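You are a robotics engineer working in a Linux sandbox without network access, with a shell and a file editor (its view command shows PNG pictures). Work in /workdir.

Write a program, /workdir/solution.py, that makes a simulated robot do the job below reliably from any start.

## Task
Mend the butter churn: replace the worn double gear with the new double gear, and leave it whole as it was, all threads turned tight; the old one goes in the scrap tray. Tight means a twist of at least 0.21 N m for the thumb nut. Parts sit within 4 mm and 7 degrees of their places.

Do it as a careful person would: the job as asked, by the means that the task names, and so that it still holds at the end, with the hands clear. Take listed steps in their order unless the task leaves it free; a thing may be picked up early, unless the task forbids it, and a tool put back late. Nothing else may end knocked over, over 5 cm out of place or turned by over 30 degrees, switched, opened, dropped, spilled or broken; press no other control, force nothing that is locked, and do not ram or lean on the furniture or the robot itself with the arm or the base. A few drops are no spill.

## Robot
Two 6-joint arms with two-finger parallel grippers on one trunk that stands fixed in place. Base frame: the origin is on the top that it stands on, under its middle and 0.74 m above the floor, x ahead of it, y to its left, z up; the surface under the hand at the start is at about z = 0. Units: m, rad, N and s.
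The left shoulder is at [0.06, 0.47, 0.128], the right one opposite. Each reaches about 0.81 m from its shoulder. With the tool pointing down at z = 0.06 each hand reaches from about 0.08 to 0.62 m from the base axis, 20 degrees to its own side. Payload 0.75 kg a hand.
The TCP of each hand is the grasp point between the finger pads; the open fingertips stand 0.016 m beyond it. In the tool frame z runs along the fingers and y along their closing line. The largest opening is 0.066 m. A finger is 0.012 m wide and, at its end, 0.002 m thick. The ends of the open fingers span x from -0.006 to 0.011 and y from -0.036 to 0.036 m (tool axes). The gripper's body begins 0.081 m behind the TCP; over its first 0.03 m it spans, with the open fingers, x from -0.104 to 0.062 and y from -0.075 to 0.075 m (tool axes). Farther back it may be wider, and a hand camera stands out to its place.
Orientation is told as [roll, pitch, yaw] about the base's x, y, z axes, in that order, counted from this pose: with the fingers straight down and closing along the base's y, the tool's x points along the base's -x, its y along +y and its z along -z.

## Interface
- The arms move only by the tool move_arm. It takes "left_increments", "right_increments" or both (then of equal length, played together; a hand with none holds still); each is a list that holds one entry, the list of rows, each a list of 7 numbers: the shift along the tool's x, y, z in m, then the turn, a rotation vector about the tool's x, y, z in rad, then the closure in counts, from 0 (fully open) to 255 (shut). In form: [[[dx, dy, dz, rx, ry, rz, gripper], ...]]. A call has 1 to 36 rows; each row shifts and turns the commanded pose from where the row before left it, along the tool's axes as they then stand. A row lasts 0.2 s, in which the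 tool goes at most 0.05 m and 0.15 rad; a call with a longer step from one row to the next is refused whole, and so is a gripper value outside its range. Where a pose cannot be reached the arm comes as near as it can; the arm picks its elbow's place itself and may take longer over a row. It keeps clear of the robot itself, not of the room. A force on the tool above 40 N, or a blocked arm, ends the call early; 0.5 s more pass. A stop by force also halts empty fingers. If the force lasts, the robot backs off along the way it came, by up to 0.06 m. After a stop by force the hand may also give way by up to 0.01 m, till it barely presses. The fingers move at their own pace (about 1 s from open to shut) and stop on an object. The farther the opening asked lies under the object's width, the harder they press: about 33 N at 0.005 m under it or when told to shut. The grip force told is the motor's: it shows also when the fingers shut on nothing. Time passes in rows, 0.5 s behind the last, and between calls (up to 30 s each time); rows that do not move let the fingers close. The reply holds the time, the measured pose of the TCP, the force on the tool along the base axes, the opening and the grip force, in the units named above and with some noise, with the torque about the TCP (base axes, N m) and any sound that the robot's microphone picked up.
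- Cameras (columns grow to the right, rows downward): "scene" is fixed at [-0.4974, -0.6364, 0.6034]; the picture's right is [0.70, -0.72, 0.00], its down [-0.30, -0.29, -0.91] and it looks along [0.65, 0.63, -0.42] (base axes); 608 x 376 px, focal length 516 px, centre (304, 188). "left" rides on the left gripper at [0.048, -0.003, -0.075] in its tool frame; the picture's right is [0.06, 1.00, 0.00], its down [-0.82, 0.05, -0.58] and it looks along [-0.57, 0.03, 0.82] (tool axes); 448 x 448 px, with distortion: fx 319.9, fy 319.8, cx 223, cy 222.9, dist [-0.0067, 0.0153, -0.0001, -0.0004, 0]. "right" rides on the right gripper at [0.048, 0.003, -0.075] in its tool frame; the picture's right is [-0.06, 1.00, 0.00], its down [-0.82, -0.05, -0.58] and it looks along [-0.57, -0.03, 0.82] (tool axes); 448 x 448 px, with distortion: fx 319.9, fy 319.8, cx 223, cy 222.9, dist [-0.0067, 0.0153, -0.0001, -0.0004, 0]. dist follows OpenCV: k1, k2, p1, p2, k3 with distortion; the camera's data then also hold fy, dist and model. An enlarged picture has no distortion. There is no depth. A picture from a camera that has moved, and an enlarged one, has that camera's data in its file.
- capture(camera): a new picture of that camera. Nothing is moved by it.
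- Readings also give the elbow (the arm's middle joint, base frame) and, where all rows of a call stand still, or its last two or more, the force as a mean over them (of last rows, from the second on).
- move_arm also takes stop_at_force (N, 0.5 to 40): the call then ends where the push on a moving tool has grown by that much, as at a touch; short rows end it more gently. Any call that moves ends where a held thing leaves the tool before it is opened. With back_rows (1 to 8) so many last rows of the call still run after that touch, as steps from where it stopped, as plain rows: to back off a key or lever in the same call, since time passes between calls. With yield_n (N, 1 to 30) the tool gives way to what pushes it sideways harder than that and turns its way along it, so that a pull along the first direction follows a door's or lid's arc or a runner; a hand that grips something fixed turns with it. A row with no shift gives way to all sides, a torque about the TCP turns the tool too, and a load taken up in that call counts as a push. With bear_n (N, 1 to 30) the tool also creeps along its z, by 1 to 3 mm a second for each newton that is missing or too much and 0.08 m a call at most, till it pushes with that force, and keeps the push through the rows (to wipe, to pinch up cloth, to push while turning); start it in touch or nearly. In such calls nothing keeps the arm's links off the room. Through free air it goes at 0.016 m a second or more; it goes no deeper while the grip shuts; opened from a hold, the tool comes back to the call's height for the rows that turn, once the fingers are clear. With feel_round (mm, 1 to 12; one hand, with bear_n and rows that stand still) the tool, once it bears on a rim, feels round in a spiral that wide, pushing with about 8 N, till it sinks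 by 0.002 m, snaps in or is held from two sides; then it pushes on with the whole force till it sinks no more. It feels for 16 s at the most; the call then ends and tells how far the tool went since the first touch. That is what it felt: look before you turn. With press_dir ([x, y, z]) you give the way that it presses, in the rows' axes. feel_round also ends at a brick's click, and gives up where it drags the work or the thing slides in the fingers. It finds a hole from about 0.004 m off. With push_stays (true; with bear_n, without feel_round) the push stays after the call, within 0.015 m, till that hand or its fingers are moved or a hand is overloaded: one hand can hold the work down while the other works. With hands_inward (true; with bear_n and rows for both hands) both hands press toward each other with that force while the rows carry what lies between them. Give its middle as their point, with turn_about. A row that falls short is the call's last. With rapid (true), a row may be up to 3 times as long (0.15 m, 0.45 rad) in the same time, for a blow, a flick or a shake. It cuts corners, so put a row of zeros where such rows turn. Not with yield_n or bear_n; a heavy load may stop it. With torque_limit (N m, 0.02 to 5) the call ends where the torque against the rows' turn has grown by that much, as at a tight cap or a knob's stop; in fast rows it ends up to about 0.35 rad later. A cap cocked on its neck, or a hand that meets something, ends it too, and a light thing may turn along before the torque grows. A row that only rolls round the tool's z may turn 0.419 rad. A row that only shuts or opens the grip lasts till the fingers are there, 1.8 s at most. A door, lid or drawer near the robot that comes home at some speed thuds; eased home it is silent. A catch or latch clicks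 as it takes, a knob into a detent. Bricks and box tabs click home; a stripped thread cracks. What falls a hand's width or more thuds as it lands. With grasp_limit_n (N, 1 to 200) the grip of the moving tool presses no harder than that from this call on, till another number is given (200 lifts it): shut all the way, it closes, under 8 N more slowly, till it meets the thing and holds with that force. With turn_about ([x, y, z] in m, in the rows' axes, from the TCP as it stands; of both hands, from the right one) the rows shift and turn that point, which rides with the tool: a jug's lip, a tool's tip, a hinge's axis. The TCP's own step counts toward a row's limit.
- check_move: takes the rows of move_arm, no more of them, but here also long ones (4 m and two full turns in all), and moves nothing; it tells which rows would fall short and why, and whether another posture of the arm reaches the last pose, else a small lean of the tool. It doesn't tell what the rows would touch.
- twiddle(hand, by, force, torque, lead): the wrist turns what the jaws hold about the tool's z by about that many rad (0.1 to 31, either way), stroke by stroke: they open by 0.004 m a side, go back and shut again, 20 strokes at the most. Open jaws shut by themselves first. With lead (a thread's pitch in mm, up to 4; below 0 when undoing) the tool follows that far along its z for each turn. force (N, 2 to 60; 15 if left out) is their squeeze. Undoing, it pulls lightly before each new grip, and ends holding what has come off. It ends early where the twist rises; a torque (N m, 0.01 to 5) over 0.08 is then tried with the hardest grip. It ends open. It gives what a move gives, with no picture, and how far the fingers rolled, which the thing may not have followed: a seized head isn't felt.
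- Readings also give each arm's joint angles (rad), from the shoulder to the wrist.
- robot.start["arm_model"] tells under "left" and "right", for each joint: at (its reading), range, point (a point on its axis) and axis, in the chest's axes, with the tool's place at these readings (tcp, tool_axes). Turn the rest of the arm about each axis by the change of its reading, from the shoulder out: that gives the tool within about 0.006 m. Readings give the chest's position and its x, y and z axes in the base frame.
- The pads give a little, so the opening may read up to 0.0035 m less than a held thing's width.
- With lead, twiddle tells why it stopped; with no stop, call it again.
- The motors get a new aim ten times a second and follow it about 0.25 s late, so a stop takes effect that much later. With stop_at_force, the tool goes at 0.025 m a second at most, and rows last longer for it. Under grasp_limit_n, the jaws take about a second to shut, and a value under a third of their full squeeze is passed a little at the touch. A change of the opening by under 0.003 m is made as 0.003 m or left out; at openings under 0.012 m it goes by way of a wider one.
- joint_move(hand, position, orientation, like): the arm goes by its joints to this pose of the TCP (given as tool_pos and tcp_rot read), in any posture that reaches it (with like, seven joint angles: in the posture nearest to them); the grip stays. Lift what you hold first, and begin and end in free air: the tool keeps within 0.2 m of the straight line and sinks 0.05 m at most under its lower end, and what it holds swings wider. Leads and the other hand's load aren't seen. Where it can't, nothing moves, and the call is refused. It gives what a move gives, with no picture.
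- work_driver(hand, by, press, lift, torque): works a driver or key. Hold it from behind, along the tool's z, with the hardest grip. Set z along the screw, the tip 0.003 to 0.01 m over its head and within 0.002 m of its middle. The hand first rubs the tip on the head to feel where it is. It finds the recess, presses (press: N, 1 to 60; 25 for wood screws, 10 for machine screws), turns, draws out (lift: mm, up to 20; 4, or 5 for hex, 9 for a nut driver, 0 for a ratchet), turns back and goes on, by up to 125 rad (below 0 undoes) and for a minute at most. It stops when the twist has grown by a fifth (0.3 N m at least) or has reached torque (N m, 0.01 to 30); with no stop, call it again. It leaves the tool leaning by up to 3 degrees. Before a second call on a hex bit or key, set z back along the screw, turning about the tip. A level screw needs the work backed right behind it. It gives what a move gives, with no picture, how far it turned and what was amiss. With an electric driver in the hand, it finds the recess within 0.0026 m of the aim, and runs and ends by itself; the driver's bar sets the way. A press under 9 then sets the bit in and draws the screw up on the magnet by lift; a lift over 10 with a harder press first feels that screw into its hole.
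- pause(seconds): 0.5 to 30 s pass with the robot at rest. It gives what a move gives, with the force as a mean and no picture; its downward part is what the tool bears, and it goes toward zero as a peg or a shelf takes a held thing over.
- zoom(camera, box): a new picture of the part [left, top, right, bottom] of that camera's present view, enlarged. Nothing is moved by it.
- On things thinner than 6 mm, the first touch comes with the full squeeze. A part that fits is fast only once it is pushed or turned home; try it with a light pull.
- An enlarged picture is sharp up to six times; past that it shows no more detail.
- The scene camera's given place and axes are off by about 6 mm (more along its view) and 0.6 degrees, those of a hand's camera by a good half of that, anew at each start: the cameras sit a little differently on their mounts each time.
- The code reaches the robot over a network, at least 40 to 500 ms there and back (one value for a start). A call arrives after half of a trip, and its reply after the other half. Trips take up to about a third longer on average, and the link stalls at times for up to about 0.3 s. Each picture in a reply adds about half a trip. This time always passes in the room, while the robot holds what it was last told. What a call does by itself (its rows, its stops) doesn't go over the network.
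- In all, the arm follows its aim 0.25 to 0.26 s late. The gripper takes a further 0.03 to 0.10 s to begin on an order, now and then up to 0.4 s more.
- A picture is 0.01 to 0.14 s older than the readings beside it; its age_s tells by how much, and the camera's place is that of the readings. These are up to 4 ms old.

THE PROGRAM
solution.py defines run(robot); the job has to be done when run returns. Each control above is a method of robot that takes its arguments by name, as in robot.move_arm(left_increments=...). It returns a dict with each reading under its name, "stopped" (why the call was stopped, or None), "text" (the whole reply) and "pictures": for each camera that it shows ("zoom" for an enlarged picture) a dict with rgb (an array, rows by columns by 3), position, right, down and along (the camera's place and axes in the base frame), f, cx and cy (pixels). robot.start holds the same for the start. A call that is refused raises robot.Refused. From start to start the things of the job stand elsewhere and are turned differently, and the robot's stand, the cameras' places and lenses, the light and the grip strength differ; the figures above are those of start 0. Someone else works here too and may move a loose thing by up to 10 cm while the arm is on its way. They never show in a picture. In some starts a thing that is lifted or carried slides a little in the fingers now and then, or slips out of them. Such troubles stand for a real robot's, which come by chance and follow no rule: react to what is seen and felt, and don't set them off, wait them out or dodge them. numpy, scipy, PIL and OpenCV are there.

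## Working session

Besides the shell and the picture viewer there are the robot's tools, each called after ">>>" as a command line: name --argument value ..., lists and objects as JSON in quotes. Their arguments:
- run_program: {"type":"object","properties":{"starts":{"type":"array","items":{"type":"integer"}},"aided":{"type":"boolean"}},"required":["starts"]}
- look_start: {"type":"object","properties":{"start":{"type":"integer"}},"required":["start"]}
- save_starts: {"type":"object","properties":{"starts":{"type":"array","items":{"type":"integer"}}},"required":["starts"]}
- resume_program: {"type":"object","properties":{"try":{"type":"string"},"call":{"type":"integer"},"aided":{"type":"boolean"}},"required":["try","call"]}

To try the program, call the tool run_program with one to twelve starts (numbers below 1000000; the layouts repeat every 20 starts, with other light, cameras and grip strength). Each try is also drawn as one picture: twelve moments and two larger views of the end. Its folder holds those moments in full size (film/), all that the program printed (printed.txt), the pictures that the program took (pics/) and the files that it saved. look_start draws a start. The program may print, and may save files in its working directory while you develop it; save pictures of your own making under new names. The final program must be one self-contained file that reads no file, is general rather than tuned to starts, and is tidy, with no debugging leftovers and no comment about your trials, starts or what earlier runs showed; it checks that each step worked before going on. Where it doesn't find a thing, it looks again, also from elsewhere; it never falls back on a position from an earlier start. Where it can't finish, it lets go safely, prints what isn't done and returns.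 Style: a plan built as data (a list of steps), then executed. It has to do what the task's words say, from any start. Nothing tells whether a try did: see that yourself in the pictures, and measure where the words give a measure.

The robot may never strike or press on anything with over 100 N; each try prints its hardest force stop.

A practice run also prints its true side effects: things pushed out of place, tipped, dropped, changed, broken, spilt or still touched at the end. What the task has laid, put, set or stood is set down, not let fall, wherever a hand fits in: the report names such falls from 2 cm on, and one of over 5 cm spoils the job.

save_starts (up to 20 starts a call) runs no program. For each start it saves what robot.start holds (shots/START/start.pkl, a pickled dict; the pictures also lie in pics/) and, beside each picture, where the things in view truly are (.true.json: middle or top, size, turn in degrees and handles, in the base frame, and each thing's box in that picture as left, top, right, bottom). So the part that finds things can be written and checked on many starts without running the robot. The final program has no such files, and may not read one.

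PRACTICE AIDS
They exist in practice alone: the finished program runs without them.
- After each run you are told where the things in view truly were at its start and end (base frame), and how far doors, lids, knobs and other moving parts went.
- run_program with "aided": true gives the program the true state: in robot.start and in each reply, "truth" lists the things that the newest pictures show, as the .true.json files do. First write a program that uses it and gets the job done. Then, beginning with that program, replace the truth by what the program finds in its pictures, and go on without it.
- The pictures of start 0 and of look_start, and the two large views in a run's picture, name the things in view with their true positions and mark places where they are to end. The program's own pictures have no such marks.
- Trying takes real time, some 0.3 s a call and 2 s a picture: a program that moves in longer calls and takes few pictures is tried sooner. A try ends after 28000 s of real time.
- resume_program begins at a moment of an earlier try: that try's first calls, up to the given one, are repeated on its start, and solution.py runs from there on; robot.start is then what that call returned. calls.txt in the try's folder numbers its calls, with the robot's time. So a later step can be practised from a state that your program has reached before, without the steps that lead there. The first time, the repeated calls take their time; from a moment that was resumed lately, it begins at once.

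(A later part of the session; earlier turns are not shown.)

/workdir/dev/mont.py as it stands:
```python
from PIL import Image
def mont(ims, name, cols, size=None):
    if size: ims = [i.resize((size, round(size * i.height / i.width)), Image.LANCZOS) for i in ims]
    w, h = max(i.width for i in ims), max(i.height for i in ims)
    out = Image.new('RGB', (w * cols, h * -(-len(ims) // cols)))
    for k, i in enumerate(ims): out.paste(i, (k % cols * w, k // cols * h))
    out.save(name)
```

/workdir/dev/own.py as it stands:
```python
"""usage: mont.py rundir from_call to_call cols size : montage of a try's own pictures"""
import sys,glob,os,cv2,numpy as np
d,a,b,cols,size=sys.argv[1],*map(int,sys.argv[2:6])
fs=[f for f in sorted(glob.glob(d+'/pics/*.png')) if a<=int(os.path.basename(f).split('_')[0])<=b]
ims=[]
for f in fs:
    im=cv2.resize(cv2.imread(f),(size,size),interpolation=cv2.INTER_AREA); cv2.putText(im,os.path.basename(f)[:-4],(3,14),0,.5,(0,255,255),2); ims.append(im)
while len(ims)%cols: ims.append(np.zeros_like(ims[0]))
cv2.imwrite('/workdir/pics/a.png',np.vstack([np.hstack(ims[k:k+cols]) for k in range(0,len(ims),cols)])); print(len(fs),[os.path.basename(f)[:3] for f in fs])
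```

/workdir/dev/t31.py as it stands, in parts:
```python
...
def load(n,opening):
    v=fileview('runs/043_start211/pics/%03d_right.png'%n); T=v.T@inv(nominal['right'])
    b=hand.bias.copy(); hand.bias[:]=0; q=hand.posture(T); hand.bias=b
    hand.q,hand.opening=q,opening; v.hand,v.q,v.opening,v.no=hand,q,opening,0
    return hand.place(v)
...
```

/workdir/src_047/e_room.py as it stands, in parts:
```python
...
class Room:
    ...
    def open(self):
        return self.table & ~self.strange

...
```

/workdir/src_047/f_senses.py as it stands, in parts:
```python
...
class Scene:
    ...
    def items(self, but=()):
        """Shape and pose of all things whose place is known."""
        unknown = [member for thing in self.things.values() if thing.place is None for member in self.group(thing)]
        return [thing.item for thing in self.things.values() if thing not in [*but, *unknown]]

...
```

View /workdir/pics/a.png

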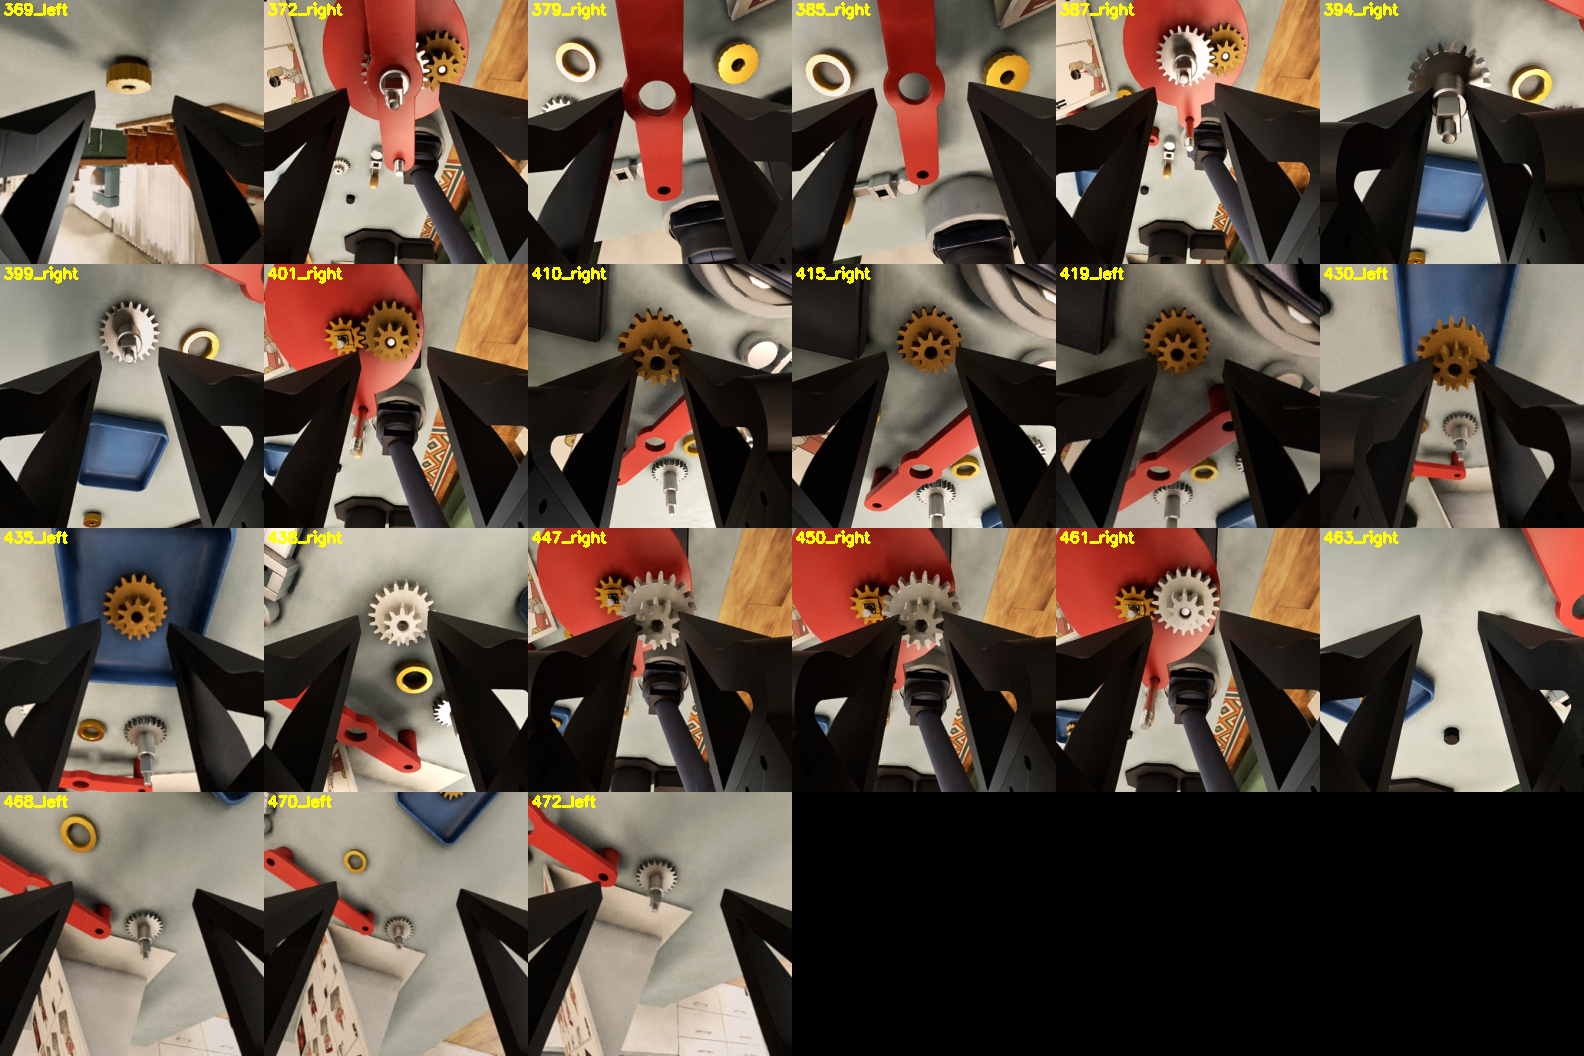

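```bash
cd /workdir && cat src/c_vision.py
```

```text
# ---------------------------------------------------------------- pictures

TINTS = dict(red=(4, 16, .4), brass=(45, 21, .35), blue=(215, 30, .3))  # hue, its spread, least saturation


class View:
    """A picture with its camera, whose pose T has x to the right, y down and z along the view."""

    def __init__(self, picture):
        self.rgb = picture['rgb']
        self.size = np.array(self.rgb.shape[1::-1])
        axes = np.array([picture['right'], picture['down'], picture['along']], float).T
        self.T = pose(picture['position'], Rotation.from_matrix(axes).as_matrix())
        self.focal = np.array([picture['f'], picture.get('fy', picture['f'])], float)
        self.centre = np.array([picture['cx'], picture['cy']], float) - .5
        self.lens = np.array(picture.get('dist', np.zeros(5)), float)
        self.light = self.blurred(0.7) + 8
        self.balance = np.ones(3, np.float32)

    def halved(self):
        """The same view with half as many rows and columns, in which a rough guess is less far off."""
        (f, fy), (cx, cy), (right, down, along, eye) = self.focal / 2, (self.centre + .5) / 2, self.T[:3].T
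        view = View(dict(rgb=cv2.resize(self.rgb, None, fx=.5, fy=.5, interpolation=cv2.INTER_AREA), dist=self.lens,
                         position=eye, right=right, down=down, along=along, f=f, fy=fy, cx=cx, cy=cy))
        view.balance = self.balance
        return view

    def blurred(self, sigma):
        return cv2.GaussianBlur(self.rgb.astype(np.float32), (0, 0), sigma)

    @property
    def eye(self):
        return self.T[:3, 3]

    def project(self, P):
        """Pixels of world points; those behind the camera land far outside the picture."""
        local = apply(inv(self.T), np.atleast_2d(P))
        xy = local[:, :2] / np.maximum(local[:, 2:], 1e-3)
        xy[local[:, 2] < 0.02] = 9
        r2 = np.minimum((xy ** 2).sum(1, keepdims=True), 1.5)
        k1, k2, p1, p2, k3 = self.lens
        bent = xy * (1 + r2 * (k1 + r2 * (k2 + r2 * k3)) + 2 * xy @ [[p2], [p1]]) + r2 * [p2, p1]
        return bent * self.focal + self.centre

    def shows(self, pixels, margin=0):
        return ((pixels >= margin) & (pixels <= self.size - 1 - margin)).all(1)

    @cached_property
    def grid(self):
        """Every other pixel of every other row."""
        return np.moveaxis(np.mgrid[:self.size[1]:2, :self.size[0]:2][::-1], 0, -1) + .5

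    def at_height(self, pixels, z):
        """Where the sight lines through these pixels come down to height z."""
        K = np.array([[self.focal[0], 0, self.centre[0]], [0, self.focal[1], self.centre[1]], [0, 0, 1]])
        xy = cv2.undistortPoints(np.asarray(pixels, float).reshape(-1, 1, 2), K, self.lens).reshape(-1, 2)
        rays = np.c_[xy, np.ones(len(xy))] @ self.T[:3, :3].T
        return self.eye + rays * ((z - self.eye[2]) / np.minimum(rays[:, 2], -1e-3))[:, None]

    @cached_property
    def tints(self):
        hue, sat, light = cv2.split(cv2.cvtColor(self.blurred(1) * self.balance, cv2.COLOR_RGB2HSV))
        masks = {name: (np.abs(wrapped(hue - middle, 360)) < spread) & (sat > least) & (light > 20)
                 for name, (middle, spread, least) in TINTS.items()}
        return dict(masks, black=(light < 120) & (sat * light < 35))

    @cached_property
    def sharp(self):
        """Where there are crisp edges, which shadows don't have."""
        slope = np.hypot(*map(contrast, slopes_of(np.sqrt(self.blurred(1) + 20))))
        return slope - cv2.GaussianBlur(slope, (0, 0), 3) > .13

    @cached_property
    def patches(self):
        """The masks of the large patches of plain colour."""
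        roughness = np.hypot(*map(contrast, slopes_of(np.log(self.blurred(1.2) + 12))))
        plain = ndimage.binary_closing((roughness < .016) & (self.light.mean(-1) > 50), np.ones((2, 2)))
        labels, _ = ndimage.label(ndimage.distance_transform_edt(plain) > 11)
        cores = [labels == k for k in np.flatnonzero(np.bincount(labels.flat) > 4000) if k]
        return [plain & (ndimage.distance_transform_edt(~core) < 16) for core in cores]

    @cached_property
    def bare(self):
        """Where the table shows, with nothing on it."""
        grey = [mask for mask in self.patches if np.ptp(np.log(np.median(self.rgb[mask], 0) * self.balance)) < .15]
        return np.any([np.zeros(self.rgb.shape[:2], bool), *grey], axis=0)

    def cover(self, items, margin):
        """The part of the picture that items take up, widened by so many pixels."""
        mask = np.zeros(self.rgb.shape[:2], np.uint8)
        for shape, T in items:
            for solid in shape.solids:
                P = apply(T, solid.corners)
                fill(mask, self.project(P[(P - self.eye) @ self.T[:3, 2] > .02]))
        return ndimage.distance_transform_edt(mask == 0) <= margin if mask.any() else mask > 0

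    @cached_property
    def ridges(self):
        """For each of eight directions, how much more edge runs across it at a pixel than round about."""
        dx, dy = slopes_of(np.sqrt(self.light))
        slopes = np.array([contrast(dx * np.cos(a) + dy * np.sin(a)) for a in np.arange(8) * np.pi / 8], np.float32)
        maps = sureness(slopes) * (slopes / (slopes.max(0) + 1e-6)) ** 8
        maps = [cv2.dilate(m, np.ones((3, 3))) for m in maps]
        return [cv2.GaussianBlur(m, (0, 0), 1.5) - cv2.GaussianBlur(m, (0, 0), 8) for m in maps]

    def unhidden(self, P, items):
        clear = self.shows(self.project(P), 1)
        clear[clear] = ~hidden(self.eye, P[clear], items)
        return clear

    def skins(self, items, others=()):
        """For each tinted item, the mask of its tint and the pixels at which that should show."""
        for shape, T in items:
            if shape.tint:
                P = apply(T, shape.skin)
                yield self.tints[shape.tint], self.project(P[self.unhidden(P, [*items, *others])]).round().astype(int)

    def tint_share(self, items, others=()):
        glare = self.rgb[..., :2].min(-1) > 230
        hits = [mask[v, u] for mask, pixels in self.skins(items, others) for u, v in pixels if not glare[v, u]]
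        return (sum(hits) + 2) / (len(hits) + 2)

    def across(self, P, D):
        """The pixels of edge points and the directions across the edges there."""
        pixels = self.project(P)
        return pixels, unit(self.project(P + 1e-4 * D) - pixels)[:, ::-1] * [-1, 1]

    def edges(self, items, others=(), spacing=3.):
        """Points and tangents of the edges that show of items, which are pairs of shape and pose."""
        points, tangents, lifted = [], [], []
        for shape, T in items:
            sight = apply(inv(T), self.eye) - shape.points
            front = (sight * shape.normals).sum(1) > 0
            i = np.flatnonzero((front != ((sight * shape.other_normals).sum(1) > 0)) | (shape.sharp & front))
            P, D = apply(T, shape.points[i]), shape.tangents[i] @ T[:3, :3].T
            pixels = self.project(P)
            span = length(self.project(P + D * shape.lengths[i, None]) - pixels) * self.shows(pixels, 4)
            pick = np.diff(np.floor(np.r_[0, np.cumsum(span)] / spacing)) > 0
            i = i[pick]
            outward = unit(shape.normals[i] + shape.other_normals[i])
            points.append(P[pick])
            tangents.append(D[pick])
            lifted.append(apply(T, shape.points[i] + 0.3 * MM * unit(sight[i]) + 0.1 * MM * outward))
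        clear = self.unhidden(np.vstack(lifted), [*items, *others])
        return np.vstack(points)[clear], np.vstack(tangents)[clear]

    def steps_across(self, pixels, normals, reach):
        """Where the picture changes most along short lines across the edges, and how sharply."""
        offsets = np.arange(-reach - 1, reach + 1.01, .5)
        lines = [(pixels + k * normals[:, ::-1] * [1, -1])[:, None] + offsets[:, None] * normals[:, None]
                 for k in (-1, 0, 1)]
        light = np.mean([cv2.remap(self.light, line.astype(np.float32), None, cv2.INTER_CUBIC,
                                   borderMode=cv2.BORDER_REPLICATE) for line in lines], 0).clip(1)
        slope, relative = (contrast(tone[:, 2:] - tone[:, :-2]) for tone in (light, np.sqrt(light)))
        before, here, after = slope[:, :-2], slope[:, 1:-1], slope[:, 2:]
        peak = np.where((here > before) & (here >= after) & (relative[:, 1:-1] > .12), relative[:, 1:-1], 0)
        place = offsets[2:-2] + np.clip(.25 * (before - after) / np.minimum(before - 2 * here + after, -1e-9), -.5, .5)
        best = np.argsort(-peak, axis=1)[:, :6]
        return np.take_along_axis(place, best, 1), np.take_along_axis(sureness(peak), best, 1)


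def hidden(eye, P, items):
    """Which of the points the items hide from an eye."""
    mask = np.zeros(len(P), bool)
    for shape, T in items:
        mask[~mask] = shape.hides(apply(inv(T), eye), apply(inv(T), P[~mask]))
    return mask


def fill(mask, corners):
    if len(corners):
        cv2.fillConvexPoly(mask, cv2.convexHull(corners.round().astype(np.int32)), 1)


def slopes_of(image):
    return [cv2.Sobel(image, -1, *order, scale=1 / 8) for order in ((1, 0), (0, 1))]


def contrast(change):
    grey = change.mean(-1, keepdims=True)
    return np.sqrt(grey[..., 0] ** 2 + 4 * ((change - grey) ** 2).mean(-1))


def sureness(slope):
    return slope ** 2 / (slope ** 2 + .35 ** 2)


@dataclass
class Match:
    """A fitted pose, the share and number of edge points that agree, and how firmly they fix it."""
    T: np.ndarray
    score: float = 0.
    count: int = 0
    weight: np.ndarray = None

    @property
    def evidence(self):
        """The edge points that agree, less those that don't, which count for more."""
        return self.count * (2.5 - 1.5 / self.score) if self.score else -np.inf


def match(view, items, guess, others=(), slack=(5 * MM, 2 * DEG), blurs=(4, 2, 1, .7), pivot=None, start=None):
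    """Fits a rigid group (shapes with their poses within it) to the edges in a picture.

    slack says how far the pose may lie from the guess: a shift and a turn, or all six figures.
    """
    T = guess if start is None else start
    pivot = items[0][0].middle if pivot is None else pivot
    prior = np.diag(np.repeat(np.asarray(slack, float), 6 // len(slack)) ** -2.)
    for blur in blurs:
        centre = apply(T, pivot)
        P, D = view.edges([(shape, T @ place) for shape, place in items], others, 3. if blur < 3 else 5.)
        if len(P) < 12:
            return Match(T)
        pixels, normals = view.across(P, D)
        shift = np.stack([((view.project(P + 1e-5 * e) - pixels) * normals).sum(1) * 1e5 for e in np.eye(3)], 1)
        J = np.c_[shift, np.cross(P - centre, shift)]
        place, strength = view.steps_across(pixels, normals, int(3 * blur + 2))
        gone, d = gap(T, guess, pivot), np.zeros(6)
        for _ in range(10):
            miss = place - (J @ d)[:, None]
            w = strength * np.exp(-.5 * (miss / blur) ** 2)
            w /= (w.sum(1, keepdims=True) + .15) * 4 * blur ** 2
            weight = (J.T * w.sum(1)) @ J
            d += np.linalg.solve(weight + prior, J.T @ (w * miss).sum(1) - prior @ (gone + d))
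        T = nudged(T, d, centre)
    agree = ((strength > .15) & (np.abs(miss) < 1)).any(1)
    return Match(T, agree.mean(), int(agree.sum()), weight)


def slid(view, items, guess, others, reach):
    """Slides the group over the table, by up to reach pixels, to where its edges and tints agree best."""
    placed = [(shape, guess @ place) for shape, place in items]
    pixels, normals = view.across(*view.edges(placed, others, 4.))
    if len(pixels) < 12:
        return -1, guess
    ways = np.round(np.arctan2(normals[:, 1], normals[:, 0]) * 8 / np.pi).astype(int) % 8

    def total(image, pixels):
        image = np.pad(image.astype(np.float32), reach)
        return sum(image[v:v + 2 * reach + 1, u:u + 2 * reach + 1] for u, v in pixels)

    merit = sum(total(view.ridges[k], pixels[ways == k].round().astype(int)) for k in range(8)) / (len(pixels) + 20)
    skins = list(view.skins(placed, others))
    merit = merit + sum(total(*skin) for skin in skins) * .3 / (sum(len(p) for _, p in skins) + 5)
    v, u = np.unravel_index(merit.argmax(), merit.shape)
    centre = apply(guess, items[0][0].middle)
    there = view.at_height(view.project(centre) + [u - reach, v - reach], centre[2])[0]
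    return merit.max(), pose(there - centre) @ guess


def search(view, items, guesses, others, reach, slack, tries=3, rough=None):
    """The best fit near any of several guesses, which are first tried in a rougher view if one is given."""
    rough, fits = rough or view, []
    for _, T in sorted((slid(rough, items, guess, others, reach) for guess in guesses), key=lambda s: -s[0])[:tries]:
        start = match(rough, items, T, others, slack, (3, 2) if rough is view else (3, 3, 2, 2, 1)).T
        fits.append(match(view, items, T, others, slack, (2, 1, .7), start=start))
    for fit in fits:
        fit.score *= view.tint_share([(shape, fit.T @ place) for shape, place in items], others) ** .5
    return max(fits, key=lambda fit: fit.score)


def blobs(heights):
    """Yields each cluster of pixels that have a height.

    It is told by its middle, the area within its outline, its pixels per length of outline and its greatest height.
    """
    marked = heights >= 0
    labels, count = ndimage.label(ndimage.binary_dilation(marked, iterations=6))
    for cluster in (marked & (labels == k + 1) for k in range(count)):
        outline = cv2.convexHull(np.argwhere(cluster)[:, ::-1].astype(np.int32))
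        area, x, y = map(cv2.moments(outline).get, ('m00', 'm10', 'm01'))
        if area > 60:
            yield np.array([x, y]) / area, area, cluster.sum() / cv2.arcLength(outline, True), heights[cluster].max()
```

```bash
cd /workdir && python3 dev/own.py runs/047_start220 374 440 5 300; grep -h -A12 leaflet start0/pics/*.true.json 2>/dev/null | head -30; ls shots | head -30; python3 - <<'E'
import json,glob
for f in sorted(glob.glob('/workdir/shots/*/pics/*scene.true.json'))[:22]:
    t=json.load(open(f)); t=t if isinstance(t,list) else t.get('things',t)
    print(f.split('/')[3],[{k:v for k,v in x.items() if k not in('box','name')} for x in t if x['name']=='leaflet'])
E
```

```text
11 ['374', '383', '386', '394', '400', '405', '411', '417', '422', '428', '433']
0
1
10
11
12
13
14
15
16
17
18
19
2
3
4
5
6
7
8
9
0 [{'centre': [0.377, -0.234, 0.133], 'size': [0.42, 0.193, 0.265], 'yaw': -99.0, 'tilt': 0, 'foot_top_z': [0.0, 0.265]}]
1 []
10 [{'centre': [0.398, -0.276, 0.133], 'size': [0.42, 0.193, 0.265], 'yaw': -91.0, 'tilt': 0, 'foot_top_z': [0.0, 0.265]}]
11 []
12 []
13 [{'centre': [0.412, -0.281, 0.133], 'size': [0.42, 0.193, 0.265], 'yaw': -86.0, 'tilt': 0, 'foot_top_z': [0.0, 0.265]}]
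14 [{'centre': [0.391, -0.305, 0.133], 'size': [0.42, 0.193, 0.265], 'yaw': -93.0, 'tilt': 0, 'foot_top_z': [0.0, 0.265]}]
15 [{'centre': [0.433, -0.196, 0.133], 'size': [0.42, 0.193, 0.265], 'yaw': -95.0, 'tilt': 0, 'foot_top_z': [0.0, 0.265]}]
16 []
17 [{'centre': [0.436, -0.205, 0.133], 'size': [0.42, 0.193, 0.265], 'yaw': -99.0, 'tilt': 0, 'foot_top_z': [0.0, 0.265]}]
18 [{'centre': [0.393, -0.214, 0.133], 'size': [0.42, 0.193, 0.265], 'yaw': -92.0, 'tilt': 0, 'foot_top_z': [0.0, 0.265]}]
19 [{'centre': [0.424, -0.348, 0.133], 'size': [0.42, 0.193, 0.265], 'yaw': -83.0, 'tilt': 0, 'foot_top_z': [0.0, 0.265]}]
2 [{'centre': [0.428, -0.292, 0.133], 'size': [0.42, 0.193, 0.265], 'yaw': -89.0, 'tilt': 0, 'foot_top_z': [0.0, 0.265]}]
3 []
4 [{'centre': [0.38, -0.319, 0.133], 'size': [0.42, 0.193, 0.265], 'yaw': -78.0, 'tilt': 0, 'foot_top_z': [0.0, 0.265]}]
5 [{'centre': [0.297, -0.26, 0.133], 'size': [0.42, 0.193, 0.265], 'yaw': -85.0, 'tilt': 0, 'foot_top_z': [0.0, 0.265]}]
6 [{'centre': [0.437, -0.266, 0.133], 'size': [0.42, 0.193, 0.265], 'yaw': -102.0, 'tilt': 0, 'foot_top_z': [0.0, 0.265]}]
7 []
8 [{'centre': [0.478, -0.194, 0.133], 'size': [0.42, 0.193, 0.265], 'yaw': -82.0, 'tilt': 0, 'foot_top_z': [0.0, 0.265]}]
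9 []
```

View /workdir/pics/a.png

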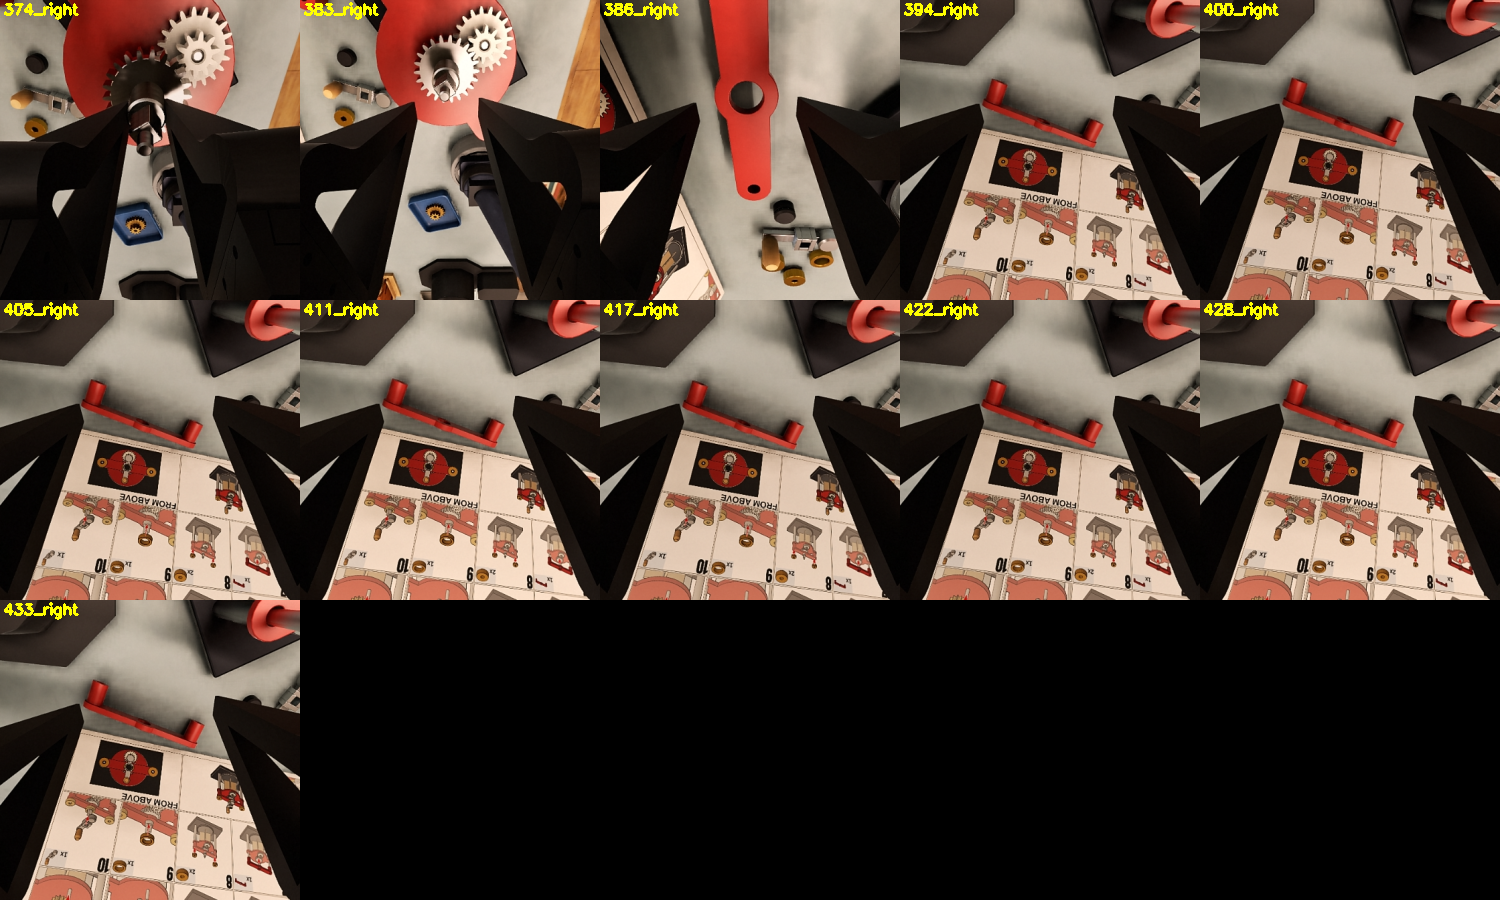

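```bash
cd /workdir && cat src/b_things.py; cat dev/sim.py
```

```text
# ---------------------------------------------------------------- the things of the job

def finger(side):
    """One finger in the tool's frame, with the gripper shut."""
    levels = [(16, -1.9, 8.3, -.15, 1.55), (-7.5, -10.05, 13, 2.3, 11.75), (-44.5, -24.35, 19.05, 6.35, 30.55)]
    rings = [[(x, side * y, z) for x in (x0, x1) for y in (y0, y1)] for z, x0, x1, y0, y1 in levels]
    solids = [Solid(rings[0] + rings[1]), Solid(rings[1] + rings[2]),
              block(-30, 24, side * 6.6, side * 45, -66, -41, drawn=False)]
    return Shape(solids, keep=lambda P: (np.abs(P[:, 2] + 7.5) > .01) & (P[:, 2] > -38), outline_only=True)


FINGERS = {side: finger(side) for side in (-1, 1)}
FINGER_TIP = 16 * MM      # beyond the tool's centre point
FINGER_MIDDLE = 3.1 * MM  # beside the axis that the tool rolls about
PADS = np.array([FINGER_MIDDLE, 0, FINGER_TIP - 5 * MM])
GRIPPER = Shape([block(-22, 20, -76, 76, -96, -72), block(-42, 40, -36, 36, -160, -80),
                 block(20, 62, -10, 10, -92, -72),
                 Solid([(x, y, z) for x, z in ((-104, -108), (-93, -86), (-36, -104), (-36, -130), (-72, -130))
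                        for y in (-26, 26)])])
TRUNK = Shape([disc(50, 0, 45), disc(34, 45, 95, -8),
               Solid([(x + 20 * np.cos(a), 20 * np.sin(a), z) for x, z in ((0, 45), (-180, 650))
                      for a in np.arange(8) * np.pi / 4])])
ARM_BASE = Shape([prism([(110 * np.cos(a), 110 * np.sin(a)) for a in (np.arange(8) + .5) * np.pi / 4], 0, 14),
                  disc(70, 14, 150), block(-200, 0, -50, 50, 0, 60)])


def fingers_at(opening):
    return [(shape, pose([0, side * opening / 2, 0])) for side, shape in FINGERS.items()]


POST, PIN = 72, -32.5     # the posts stand on the churn's x axis, the double gear's pin on its y axis


def peg(r, z0, z1, chamfer, x=0, y=0):
    return turned([(r, z0), (r, z1 - chamfer), (r - chamfer, z1)], x, y, sides=24)


def rounded(x, y, r, z0, z1):
    corners = np.array(list(product((-x, x), (-y, y))))
    return prism(np.vstack([corners + [r * np.cos(a), r * np.sin(a)] for a in np.arange(16) * np.pi / 8]), z0, z1)


def double_gear(tint):
    return Shape([*toothed(20, [(17.6, 1.43), (20, 1.17), (21.73, .55)], 0, 9, 9 * DEG), disc(7.6, 9, 11.6),
                  *toothed(10, [(7.65, 1.42), (10, 1.17), (11.73, .53)], 11.6, 21.7)],
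                 tint, rims=[(4.4, 21.7), (4.4, 0)])


FRAME = Shape([block(-96, 96, -67, 67, 0, 22), disc(55, 22, 29, drawn=False),
               turned([(50, z) for z in range(22, 135, 14)], drawn=False),
               *(solid for x in (-POST, POST) for solid in (disc(7.2, 22, 134.5, x), peg(4, 142, 191.2, 1, x)))])
PLATE = Shape([disc(55.95, 134.5, 142), block(-POST, POST, -12.95, 12.95, 134.5, 142),
               *(disc(12.9, 134.5, 142, x) for x in (-POST, POST)), peg(3, 142, 162, .8, y=PIN)], 'red')
SMALL_GEAR = Shape([*toothed(12, [(9.57, 1.4), (12, 1.17), (13.7, .53)], 0, 9.1),
                    disc(7.5, 9.1, 12, drawn=False), peg(3, 12, 20, .8)], 'brass')
CRANK_GEAR = Shape([*toothed(22, [(19.58, 1.44), (22, 1.19), (23.72, .54)], 0, 9, 8.18 * DEG), peg(9, 9, 32.5, 1),
                    block(-4.9, 4.9, -4.9, 4.9, 32.5, 48.2), peg(3, 48.2, 57, .8)])
BRIDGE = Shape([disc(17.9, 28.3, 36), block(-POST, POST, -12.85, 12.85, 28.3, 36),
                *(solid for x in (-POST, POST) for solid in (disc(12.75, 28.3, 36, x), disc(10.15, 0, 28.3, x)))],
               'red', rims=[(10.3, 36), (5.2, 36, -POST), (5.2, 36, POST)])
NUT = Shape([disc(9, 0, 5), disc(14.77, 5, 15)], 'brass', rims=[(5.25, 15), (5.25, 0)])
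COLLAR = Shape([disc(15, 0, 8.9)], 'brass', rims=[(10.33, 8.9), (10.33, 0)])
CRANK = Shape([block(-11.35, 11.35, -11.35, 11.35, 0, 16), block(-5.7, 5.7, -20, 47.8, 5.5, 9.8),
               turned([(10.6, 0), (12.6, 2), (12.6, 14), (10.6, 16)], y=-28),
               turned([(6, 9.8), (9.05, 15), (9.05, 37), (6, 42.2)], y=40)])
CAP = Shape([turned([(11, 0), (11, 13), (9.05, 15)])], 'black', rims=[(3.4, 0)])
TRAY = Shape([rounded(43, 33, 12, 0, 22), rounded(43, 33, 9.3, 21, 22.3)], 'blue',
             keep=lambda P: P[:, 2] > 21.9, hollow=True)


@dataclass(eq=False)
class Thing:
    """Something whose shape is known. It looks the same after a turn by its period, or after any turn if that is 0.

    It is on another thing, in a hand or, where on is None, loose. place is its last known pose there, and it is
    missing if it has left that place. Its rests are the turns about x and y that lay it down in other ways.
    """
    name: str
    shape: Shape
    period: float = 360 * DEG
    on: object = None
    place: np.ndarray = None
    rests: tuple = ()
    missing: bool = False

    @property
    def T(self):
        return self.place if self.on is None else self.on.T @ self.place

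    @property
    def item(self):
        return self.shape, self.T

    @property
    def middle(self):
        return apply(self.T, self.shape.middle)

    @property
    def upright(self):
        return tilt_of(self.T) < 15 * DEG

    @property
    def turns(self):
        """The turns to try where its teeth may stand in any way."""
        return np.arange(4) * self.period / 4 if 0 < self.period < 1 else [0]

    def distances(self, P):
        return self.shape.distances(apply(inv(self.T), P))

    def put(self, T, on):
        self.on, self.place = on, T if on is None else inv(on.T) @ T

    def likest(self, T):
        """Of the poses that look the same as T, the one that is turned least from its last."""
        if self.place is None or not self.period:
            return T
        turn = yaw_of(inv(T) @ self.T)
        return T @ yawed(turn - wrapped(turn, self.period))

    def ways_to_lie(self):
        """For standing and then for each other rest, the poses that it may have over the origin."""
        for turn in [(0, 0), *self.rests]:
            R = spin(np.r_[turn, 0] * DEG)
            period = self.period if abs(R[2, 2]) > .99 else 2 * np.pi
            yaws = np.arange(0, period, min(12 * DEG, period / 4)) if period else [0]
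            yield [yawed(yaw) @ self.shape.laid(R) for yaw in yaws]

    def ways_to_lean(self):
        """Poses over the origin that are turned every way, for when it is propped up by something else."""
        turns = Rotation.random(int(150 + 200 * self.period), random_state=1).as_matrix()
        return [self.shape.laid(R) for R in turns if R[2, 2] > 0 or self.shape is not COLLAR]


@dataclass
class Grip:
    """A way to hold a part: the tool's pose in the part's frame, and the opening that is read then.

    A part can only be fitted from a proper grip; the others serve to pick it up from where it has fallen.
    """
    T: np.ndarray
    width: float
    proper: bool = True

    @property
    def opening(self):
        return self.width + 14 * MM

    @property
    def fit_for_use(self):
        return self.proper and tilt_of(self.T) > 165 * DEG


LEANS = np.arange(-50, 41, 10) * DEG   # how the tool can lean just over the table; its camera's side is the slimmer


def across(width, z, x=0, y=0, yaws=range(0, 360, 15)):
    """A handle, as its middle, its width and the lines along which the fingers can close on it."""
    return np.array([x, y, z]) * MM, width * MM, [spin(yaw * DEG * UP)[:, 1] for yaw in yaws]


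def endwise(height, y=0):
    return np.array([0, y, height / 2]) * MM, height * MM, [UP, -UP]


class Part(Thing):
    """A part that is handled; its figures are given in mm and degrees.

    seat: where its foot belongs in the churn.  free, snug: how high over its seat it is clear of the churn,
    and from where on it fits closely.  tips, width, yaws: how high over its foot the fingertips take it, the opening
    that is read then, and the ways to take it.  handles: where else it can be held.  play: how far it is turned
    to and fro where it sticks.  follows, ratio: the thing whose turn it has to match, and by how much.
    """

    def __init__(self, name, shape, period, seat, free, snug, tips, width, rests, handles,
                 yaws=range(0, 360, 30), play=0, follows=None, ratio=0):
        super().__init__(name, shape, period * DEG, rests=rests)
        self.seat, self.free, self.snug = pose(np.array(seat) * MM), free * MM, snug * MM
        self.handles, self.play, self.follows, self.ratio = handles, play * DEG, follows, ratio
        tool = pose([0 if shape is NUT else FINGER_MIDDLE, 0, tips * MM + FINGER_TIP], FINGERS_DOWN)
        self.grips = [Grip(yawed(yaw * DEG) @ tool, width * MM) for yaw in yaws]
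        self.grip = self.grips[0]

    def grip_of(self, hand):
        """The grip that was last taken, as that hand has it now."""
        return replace(self.grip, T=inv(self.T) @ hand.T)

    def hover(self, grip):
        """How far the hand draws back from a grip to be clear of the part."""
        return FINGER_TIP - apply(inv(grip.T), self.shape.corners)[:, 2].min() + 15 * MM

    def pinches(self, T):
        """The grips on its handles that, as it lies in pose T, keep the fingers off the rest of it and its floor."""
        floor = max(0, apply(T, self.shape.corners)[:, 2].min()) + 2.5 * MM
        for middle, width, lines in self.handles:
            fingers = np.vstack([apply(place, shape.points[::4]) for room in (5 * MM, 16 * MM)
                                 for shape, place in fingers_at(width + room)])
            for line, lean in product(lines @ T[:3, :3].T, LEANS):
                if abs(line[2]) < .4:
                    x = unit(np.cross(UP, line))
                    tool = pose(apply(T, middle), np.c_[x, line, np.cross(x, line)] @ spin([0, lean, 0])) @ pose(-PADS)
                    too_deep = max(0, floor - apply(tool, fingers)[:, 2].min())
                    grip = Grip(inv(T) @ raised(tool, too_deep), width, proper=False)
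                    if too_deep < 5 * MM and self.shape.distances(apply(grip.T, fingers)).min() > 0:
                        yield grip

    def ways_down(self, grip):
        """Its poses over the origin where a hand that faces along x sets it down, by how far the hand leans."""
        x, y, z = grip.T[2, :3]
        fingers = np.vstack([apply(grip.T @ place, shape.corners) for shape, place in fingers_at(grip.opening)])
        leans = sorted([np.clip(np.arctan2(x, -z), LEANS[0], LEANS[-1]), *LEANS], key=abs)
        tools = [FINGERS_DOWN @ spin([-np.clip(y, -.17, .17), 0, 0]) @ spin([0, lean, 0]) for lean in leans]
        poses = [self.shape.laid(R @ grip.T[:3, :3].T) for R in tools]
        return [T for T in poses if apply(T, fingers)[:, 2].min() > MM] or poses[:1]

    def misfit(self, T):
        """How far a pose on the table is from standing, and from being steady."""
        return tilt_of(T) + apply(T, self.shape.middle)[2] / .03

    def ranked_pinches(self, T):
        """The pinches, each with the least misfit that it can be set down with, the best first."""
        return sorted(((min(map(self.misfit, self.ways_down(grip))), grip) for grip in self.pinches(T)),
                      key=lambda pair: pair[0])


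def things_of_the_job():
    """All things by name, with the churn whole and nothing found yet."""
    on_side, upside_down = (0, 90), (0, 180)
    gear = dict(period=36, seat=(0, PIN, 142), free=27, snug=20, tips=14, width=22.2, yaws=range(0, 360, 36),
                rests=[on_side, (0, 128), upside_down], handles=[across(42, 4.5), across(22.2, 17), endwise(21.7)],
                play=10, follows='small gear', ratio=-12 / 20)
    nut = dict(period=0, free=20, snug=13.5, tips=6.5, width=28.6,
               rests=[on_side, upside_down], handles=[across(28.6, 10), endwise(15)])
    churn = Thing('churn', FRAME)
    fixed = [Thing('plate', PLATE, on=churn, place=pose()),
             Thing('small gear', SMALL_GEAR, 30 * DEG, on=churn, place=pose(142 * MM * UP))]
    fitted = [
        Part('worn gear', double_gear('brass'), **gear),
        Part('crank gear', CRANK_GEAR, period=180, seat=(0, 0, 154), free=17, snug=10, tips=18, width=16.9,
             rests=[(0, 113), (113, 0)], handles=[across(46, 4.5), across(16.9, 22)],
             play=9, follows='new gear', ratio=-10 / 22),
        Part('bridge', BRIDGE, period=180, seat=(0, 0, 142), free=56, snug=49.5, tips=26, width=35.3, yaws=(0, 180),
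             rests=[(75, 0), upside_down], play=1,
             handles=[*(across(19.5, z, x, yaws=(90, 270)) for x in (-POST, POST) for z in (6, 10)),
                      *(across(25.3, 31, x, yaws=(0, 180)) for x in (-POST, -35, 35, POST))]),
        Part('first nut', NUT, seat=(-POST, 0, 178), **nut),
        Part('second nut', NUT, seat=(POST, 0, 178), **nut),
        Part('collar', COLLAR, period=0, seat=(0, 0, 178), free=39, snug=9, tips=3.2, width=28.9,
             rests=[on_side], handles=[across(28.9, 4.5), endwise(8.9)]),
        Part('crank', CRANK, period=360, seat=(0, 0, 187), free=30, snug=15.5, tips=3, width=22.4, yaws=(90, 270),
             rests=[on_side, (0, -90), (160, 0)], play=5, follows='crank gear', ratio=1,
             handles=[across(17.5, 27, y=40), across(22.4, 8, yaws=(90, 270)), endwise(16), endwise(16, y=-28)]),
        Part('cap', CAP, period=0, seat=(0, 0, 203), free=15, snug=8, tips=4, width=21.1,
             yaws=(60, 90, 120, 240, 270, 300), rests=[on_side, upside_down], handles=[across(21.1, 7.5), endwise(15)])]
    for part in fitted:
        part.on, part.place = churn, part.seat
    loose = [Part('new gear', double_gear(None), **gear), Thing('scrap tray', TRAY, 180 * DEG)]
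    return {thing.name: thing for thing in (churn, *fixed, *fitted, *loose)}
"""offline dry run of the plan after look_round, with ideal arms and blind trust"""
exec(open('/workdir/dev/v.py').read().split("if __name__")[0])
VERB=os.environ.get('V')
def dry(d):
    job,L=loadrun(d); DEV['job']=job
    restore(job,pickle.load(open(sorted(glob.glob(d+'/state_*'))[1],'rb')),True)
    out=[]; worst=[1,'']; cnt=[0,0]
    def follow(self,path,step=.035,touching=False,**how):
        cnt[0]+=1
        if step>.02 or how.get('stop_at_force')==20:
            env=job.envelope(self); c=min(env.of_arm(q) for q in path[:-3] or path)
            c0=min(env.of_arm(self.q),env.of_arm(path[-1]))
            if c<min(c0-.004,.012): out.append('[route %.0f<%.0f at %s]'%(c*1e3,c0*1e3,(self.forward(min(path,key=env.of_arm))[:3,3]*1e3).round()))
        self.q=path[-1].copy()
        if touching: self.q=self.solve(raised(self.T,.012 if how['stop_at_force']==4 else .006),self.q)
        self.aim=self.q.copy(); return not touching
    def send(self,rows,**how):
        cnt[0]+=1
        if any(r[5] for r in rows): self.q=self.aim.copy()
        self.opening=MAX_OPENING*(1-self.closure/255)
        if self.closure==255: self.opening=min((p for p in job.things.values() if isinstance(p,Part)),key=lambda p:length((p.T@p.grip.T)[:3,3]-self.T[:3,3])).grip.width
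        return 'torque_limit' not in how
    Hand.follow,Hand.send=follow,send
    def look(self): cnt[1]+=1; return 1
    Hand.look=look
    Scene.see=lambda self,view,thing: True
    def tighten(self,*a):
        for n in job.things.values():
            if 'nut' in n.name and n.on is job.churn: n.place=n.seat.copy()
        return True
    Hand.twist=tighten
    def close_on(self,hand,part,h):
        env=self.envelope(hand,[part,*(self.group(self.churn) if part.on is self.churn else ())])
        out.append('%s%.0f%s'%(hand.side[0].upper(),env.of_arm(hand.q)*1e3,'' if part.grip.proper else '*')); _close(self,hand,part,h)
    Job.lift=close_on
    def roll_range(self,hand):
        r=_rr(self,hand); out.append('roll %.1f'%(r[1]-r[0])); return r
    Job.roll_range=roll_range
    ims=[]; line=[]
    for step in PLAN[1:]:
        t=time.time(); out.clear()
        try: getattr(job,step[0])(*step[1:])
        except Failed as e: out.append('FAIL '+str(e)); line.append(' '.join([step[-1]]+out)); break
        line.append(' '.join([step[-1]]+out)+(' (%.0fs)'%(time.time()-t) if time.time()-t>4 else ''))
        if step[0]=='scrap': ims.append(mapim(job.room,job.items()))
    print(d,cnt,' | '.join(line),flush=True)
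    return ims[0] if ims else mapim(job.room,job.items())
_close,_rr=Job.lift,Job.roll_range
if __name__=='__main__':
    from multiprocessing import Pool
    ims=Pool(2).map(dry,sys.argv[1:])
    save([i[40:460,100:720] for i in ims],4,465,'/workdir/pics/b.png')
```

```bash
cd /workdir; cat dev/v.py; sed -n '/^class Solid/,$p' src/a_geometry.py; ls runs | awk -F_ '{print $1}' | sort -u | tr '\n' ' '; ls runs/*/log.pkl | wc -l; nproc
```

```text
"""usage: v.py rundir cols size idx... : montage of logged views with fits drawn (idx may be a:b)"""
exec(open('/workdir/dev/lib.py').read())
def loadrun(d):
    class FakeRobot:
        class Refused(Exception): pass
        _n = 0
    r = FakeRobot(); r.start = pickle.load(open(d + '/start.pkl', 'rb'))
    return Job(r), pickle.load(open(d + '/log.pkl', 'rb'))
def getview(job, L, k):
    e = L[k]; restore(job, e['state'], True); v = logview(e); v.hand = job.hands[e['side'] == 'right']; v.q = v.hand.q; v.opening = v.hand.opening; v.balance = v.hand.balance; v.no = 0
    if not LOG: LOG.append(dict(fits=[]))
    return v
def mapim(room, items=()):
    im = np.zeros(room.bare.shape + (3,), np.uint8); im[room.table] = 70; im[room.bare] = 200; im[room.strange] = (im[room.strange] * .4 + [150, 0, 0]).astype(np.uint8)
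    im = cv2.resize(im, None, fx=5, fy=5, interpolation=cv2.INTER_NEAREST)
    for shape, T in list(items) + room.body:
        for p in apply(T, shape.dots): cv2.circle(im, tuple(int(x) for x in ((p - room.CORNER) / CELL * 5 + 2)[[1, 0]]), 1, (0, 0, 255), -1)
    return im[::-1, ::-1].copy()
if __name__ == '__main__':
    job, L = loadrun(sys.argv[1]); ims = []
    idx = [k for a in sys.argv[4:] for k in (range(*map(int, a.split(':'))) if ':' in a else [int(a)]) if k < len(L)]
    for k in idx:
        v = getview(job, L, k); items = []
        for name, T, ok in L[k]['fits']:
            t = job.things[name]; t.put(T, t.on)
        seen = {m.name: m for name, T, ok in L[k]['fits'] for m in job.group(job.things[name])}
        sc = 2 if int(sys.argv[3]) > 448 else 1
        im = draw(v, [m.item for m in seen.values()] + (job.room.body if os.environ.get('BODY') else []), v.fingers, sc) if not os.environ.get('RAW') else v.rgb.copy()
        cv2.putText(im, '%d %s' % (k, L[k]['tag']), (4, 20 * sc), 0, .6 * sc, (255, 255, 0), 2); ims.append(im)
    save(ims, int(sys.argv[2]), int(sys.argv[3]))
class Solid:
    """A convex body. One that is not drawn only hides what lies behind it."""

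    def __init__(self, corners, drawn=True):
        self.corners = np.asarray(corners, float) * MM
        hull = ConvexHull(self.corners)
        self.planes = np.unique(hull.equations.round(7), axis=0)
        self.middle = (self.corners.max(0) + self.corners.min(0)) / 2
        self.radius = length(self.corners - self.middle).max()
        normals = hull.equations[:, :3]
        self.edges = [(*self.corners[np.delete(hull.simplices[i], k)], normals[i], normals[j])
                      for i, near in enumerate(hull.neighbors) for k, j in enumerate(near)
                      if drawn and j > i and normals[i] @ normals[j] < 0.9999]

    def heights(self, P):
        """How far each point lies outside the solid's faces; below zero it is inside."""
        return (P @ self.planes[:, :3].T + self.planes[:, 3]).max(1)

    def blocks(self, eye, rays):
        """Which of the sight lines from eye to eye + rays run through the solid."""
        rate = rays @ self.planes[:, :3].T
        rate[np.abs(rate) < 1e-12] = 1e-12
        t = -(self.planes[:, :3] @ eye + self.planes[:, 3]) / rate
        return np.where(rate > 0, t, 1).min(1, initial=1) > np.where(rate < 0, t, 0).max(1, initial=0)


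def turned(rings, x=0, y=0, sides=32, drawn=True):
    a = np.arange(sides) * 2 * np.pi / sides
    return Solid(np.vstack([np.c_[x + r * np.cos(a), y + r * np.sin(a), np.full(sides, z)] for r, z in rings]), drawn)


def disc(r, z0, z1, x=0, y=0, **how):
    return turned([(r, z0), (r, z1)], x, y, **how)


def prism(outline, z0, z1, drawn=True):
    return Solid([(x, y, z) for x, y in outline for z in (z0, z1)], drawn)


def block(x0, x1, y0, y1, z0, z1, drawn=True):
    return prism([(x0, y0), (x1, y0), (x1, y1), (x0, y1)], z0, z1, drawn)


def toothed(count, flank, z0, z1, phase=0.):
    """A gear wheel; flank lists (radius, half width) of a tooth from its root to its tip."""
    tooth = np.array([(r, side * half) for r, half in [(flank[0][0] - 1, flank[0][1]), *flank] for side in (-1, 1)])
    teeth = [prism(tooth @ spin((phase + 2 * np.pi * k / count) * UP)[:2, :2].T, z0, z1) for k in range(count)]
    return [disc(flank[0][0], z0, z1), *teeth]


class Shape:
    """A union of solids, with sample points along the edges that a camera may see of it.

    Rims (radius, z, x, y) are the mouths of holes in its level faces. The skin is a set of points just inside
    the borders of those faces, where its tint shows, and the dots are a thin choice of points for telling distances.
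    A hollow shape hides nothing.
    """

    def __init__(self, solids, tint=None, rims=(), keep=None, outline_only=False, hollow=False):
        self.solids, self.tint, self.hollow = solids, tint, hollow
        self.middles = np.array([s.middle for s in solids])
        self.radii = np.array([s.radius for s in solids])
        self.corners = np.vstack([s.corners for s in solids])
        self.middle = (self.corners.max(0) + self.corners.min(0)) / 2
        self.radius = length(self.corners - self.middle).max()
        rows = np.vstack([self._exposed_edges(), *(self._rim(*rim) for rim in rims)])
        if keep:
            rows = rows[keep(rows[:, :3] / MM)]
        self.points, self.tangents, self.normals, self.other_normals = np.split(rows[:, :12], 4, axis=1)
        self.lengths = rows[:, 12]
        self.sharp = ((self.normals * self.other_normals).sum(1) < 0.8) & (not outline_only)
        outward = unit((self.normals + self.other_normals) * [1, 1, 0])
        facing = np.trunc(1.05 * self.normals[:, 2:]) + np.trunc(1.05 * self.other_normals[:, 2:])
        self.skin = (self.points - 1.5 * MM * outward + .2 * MM * UP * facing)[facing.any(1) & outward.any(1)][::8]
        dots = np.vstack([self.corners, self.points])
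        self.dots = dots[np.unique((dots / (7 * MM)).round(), axis=0, return_index=True)[1]]

    def _exposed_edges(self):
        rows = []
        for k, solid in enumerate(self.solids):
            for a, b, n1, n2 in solid.edges:
                n = max(1, round(length(b - a) / (0.5 * MM)))
                points = a + (b - a) * ((np.arange(n) + .5) / n)[:, None]
                rows.append(np.c_[points, np.tile(np.r_[unit(b - a), n1, n2, length(b - a) / n, k], (n, 1))])
        rows = np.vstack(rows)

        def in_another(P):
            inside = np.zeros(len(P), bool)
            for k, solid in enumerate(self.solids):
                near = (length(P - solid.middle) < solid.radius) & (rows[:, 13] != k)
                inside[near] |= solid.heights(P[near]) < 0
            return inside

        P, e = rows[:, :3], 0.1 * MM
        covered, flush = True, False
        for n, m in ((rows[:, 6:9], rows[:, 9:12]), (rows[:, 9:12], rows[:, 6:9])):
            inward = unit(n * (n * m).sum(1)[:, None] - m)
            covered &= in_another(P + e * (inward + n))
            flush |= in_another(P - e * (inward + n)) & ~in_another(P - e * (inward - n))
        return rows[~(covered | flush), :13]

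    @staticmethod
    def _rim(r, z, x=0, y=0):
        a = np.linspace(0, 2 * np.pi, int(12 * r) + 6, endpoint=False)
        c, s, o = np.cos(a), np.sin(a), np.zeros(len(a))
        points, normal = np.c_[x + r * c, y + r * s, o + z] * MM, UP if z else -UP
        return np.c_[points, -s, c, o, np.tile([*normal, 0, 0, 0, r * MM * a[1]], (len(a), 1))]

    def distances(self, P):
        """About how far each of the points is from the shape; below zero it is inside."""
        return np.min([solid.heights(np.atleast_2d(P)) for solid in self.solids], axis=0)

    def laid(self, R):
        """The pose in which the shape, turned by R, lies on the table with its middle over the origin."""
        return pose(-np.r_[R[:2] @ self.middle, (self.corners @ R[2]).min()], R)

    def hides(self, eye, P):
        rays = P - eye
        far = length(rays)
        offsets = self.middles - eye
        along = np.clip(unit(rays) @ offsets.T, 0, far[:, None])
        near = (offsets ** 2).sum(1) - 2 * along * (unit(rays) @ offsets.T) + along ** 2 < self.radii ** 2
        hidden = np.zeros(len(P), bool)
        for k in np.flatnonzero(near.any(0) & (not self.hollow)):
            test = near[:, k] & ~hidden
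            hidden[test] = self.solids[k].blocks(eye, rays[test])
        return hidden


002 003 004 005 006 007 008 009 010 011 012 013 014 015 016 017 018 019 020 021 022 023 024 025 026 027 028 029 030 031 032 033 034 035 036 037 038 039 040 041 042 043 044 045 046 047 95
2
```

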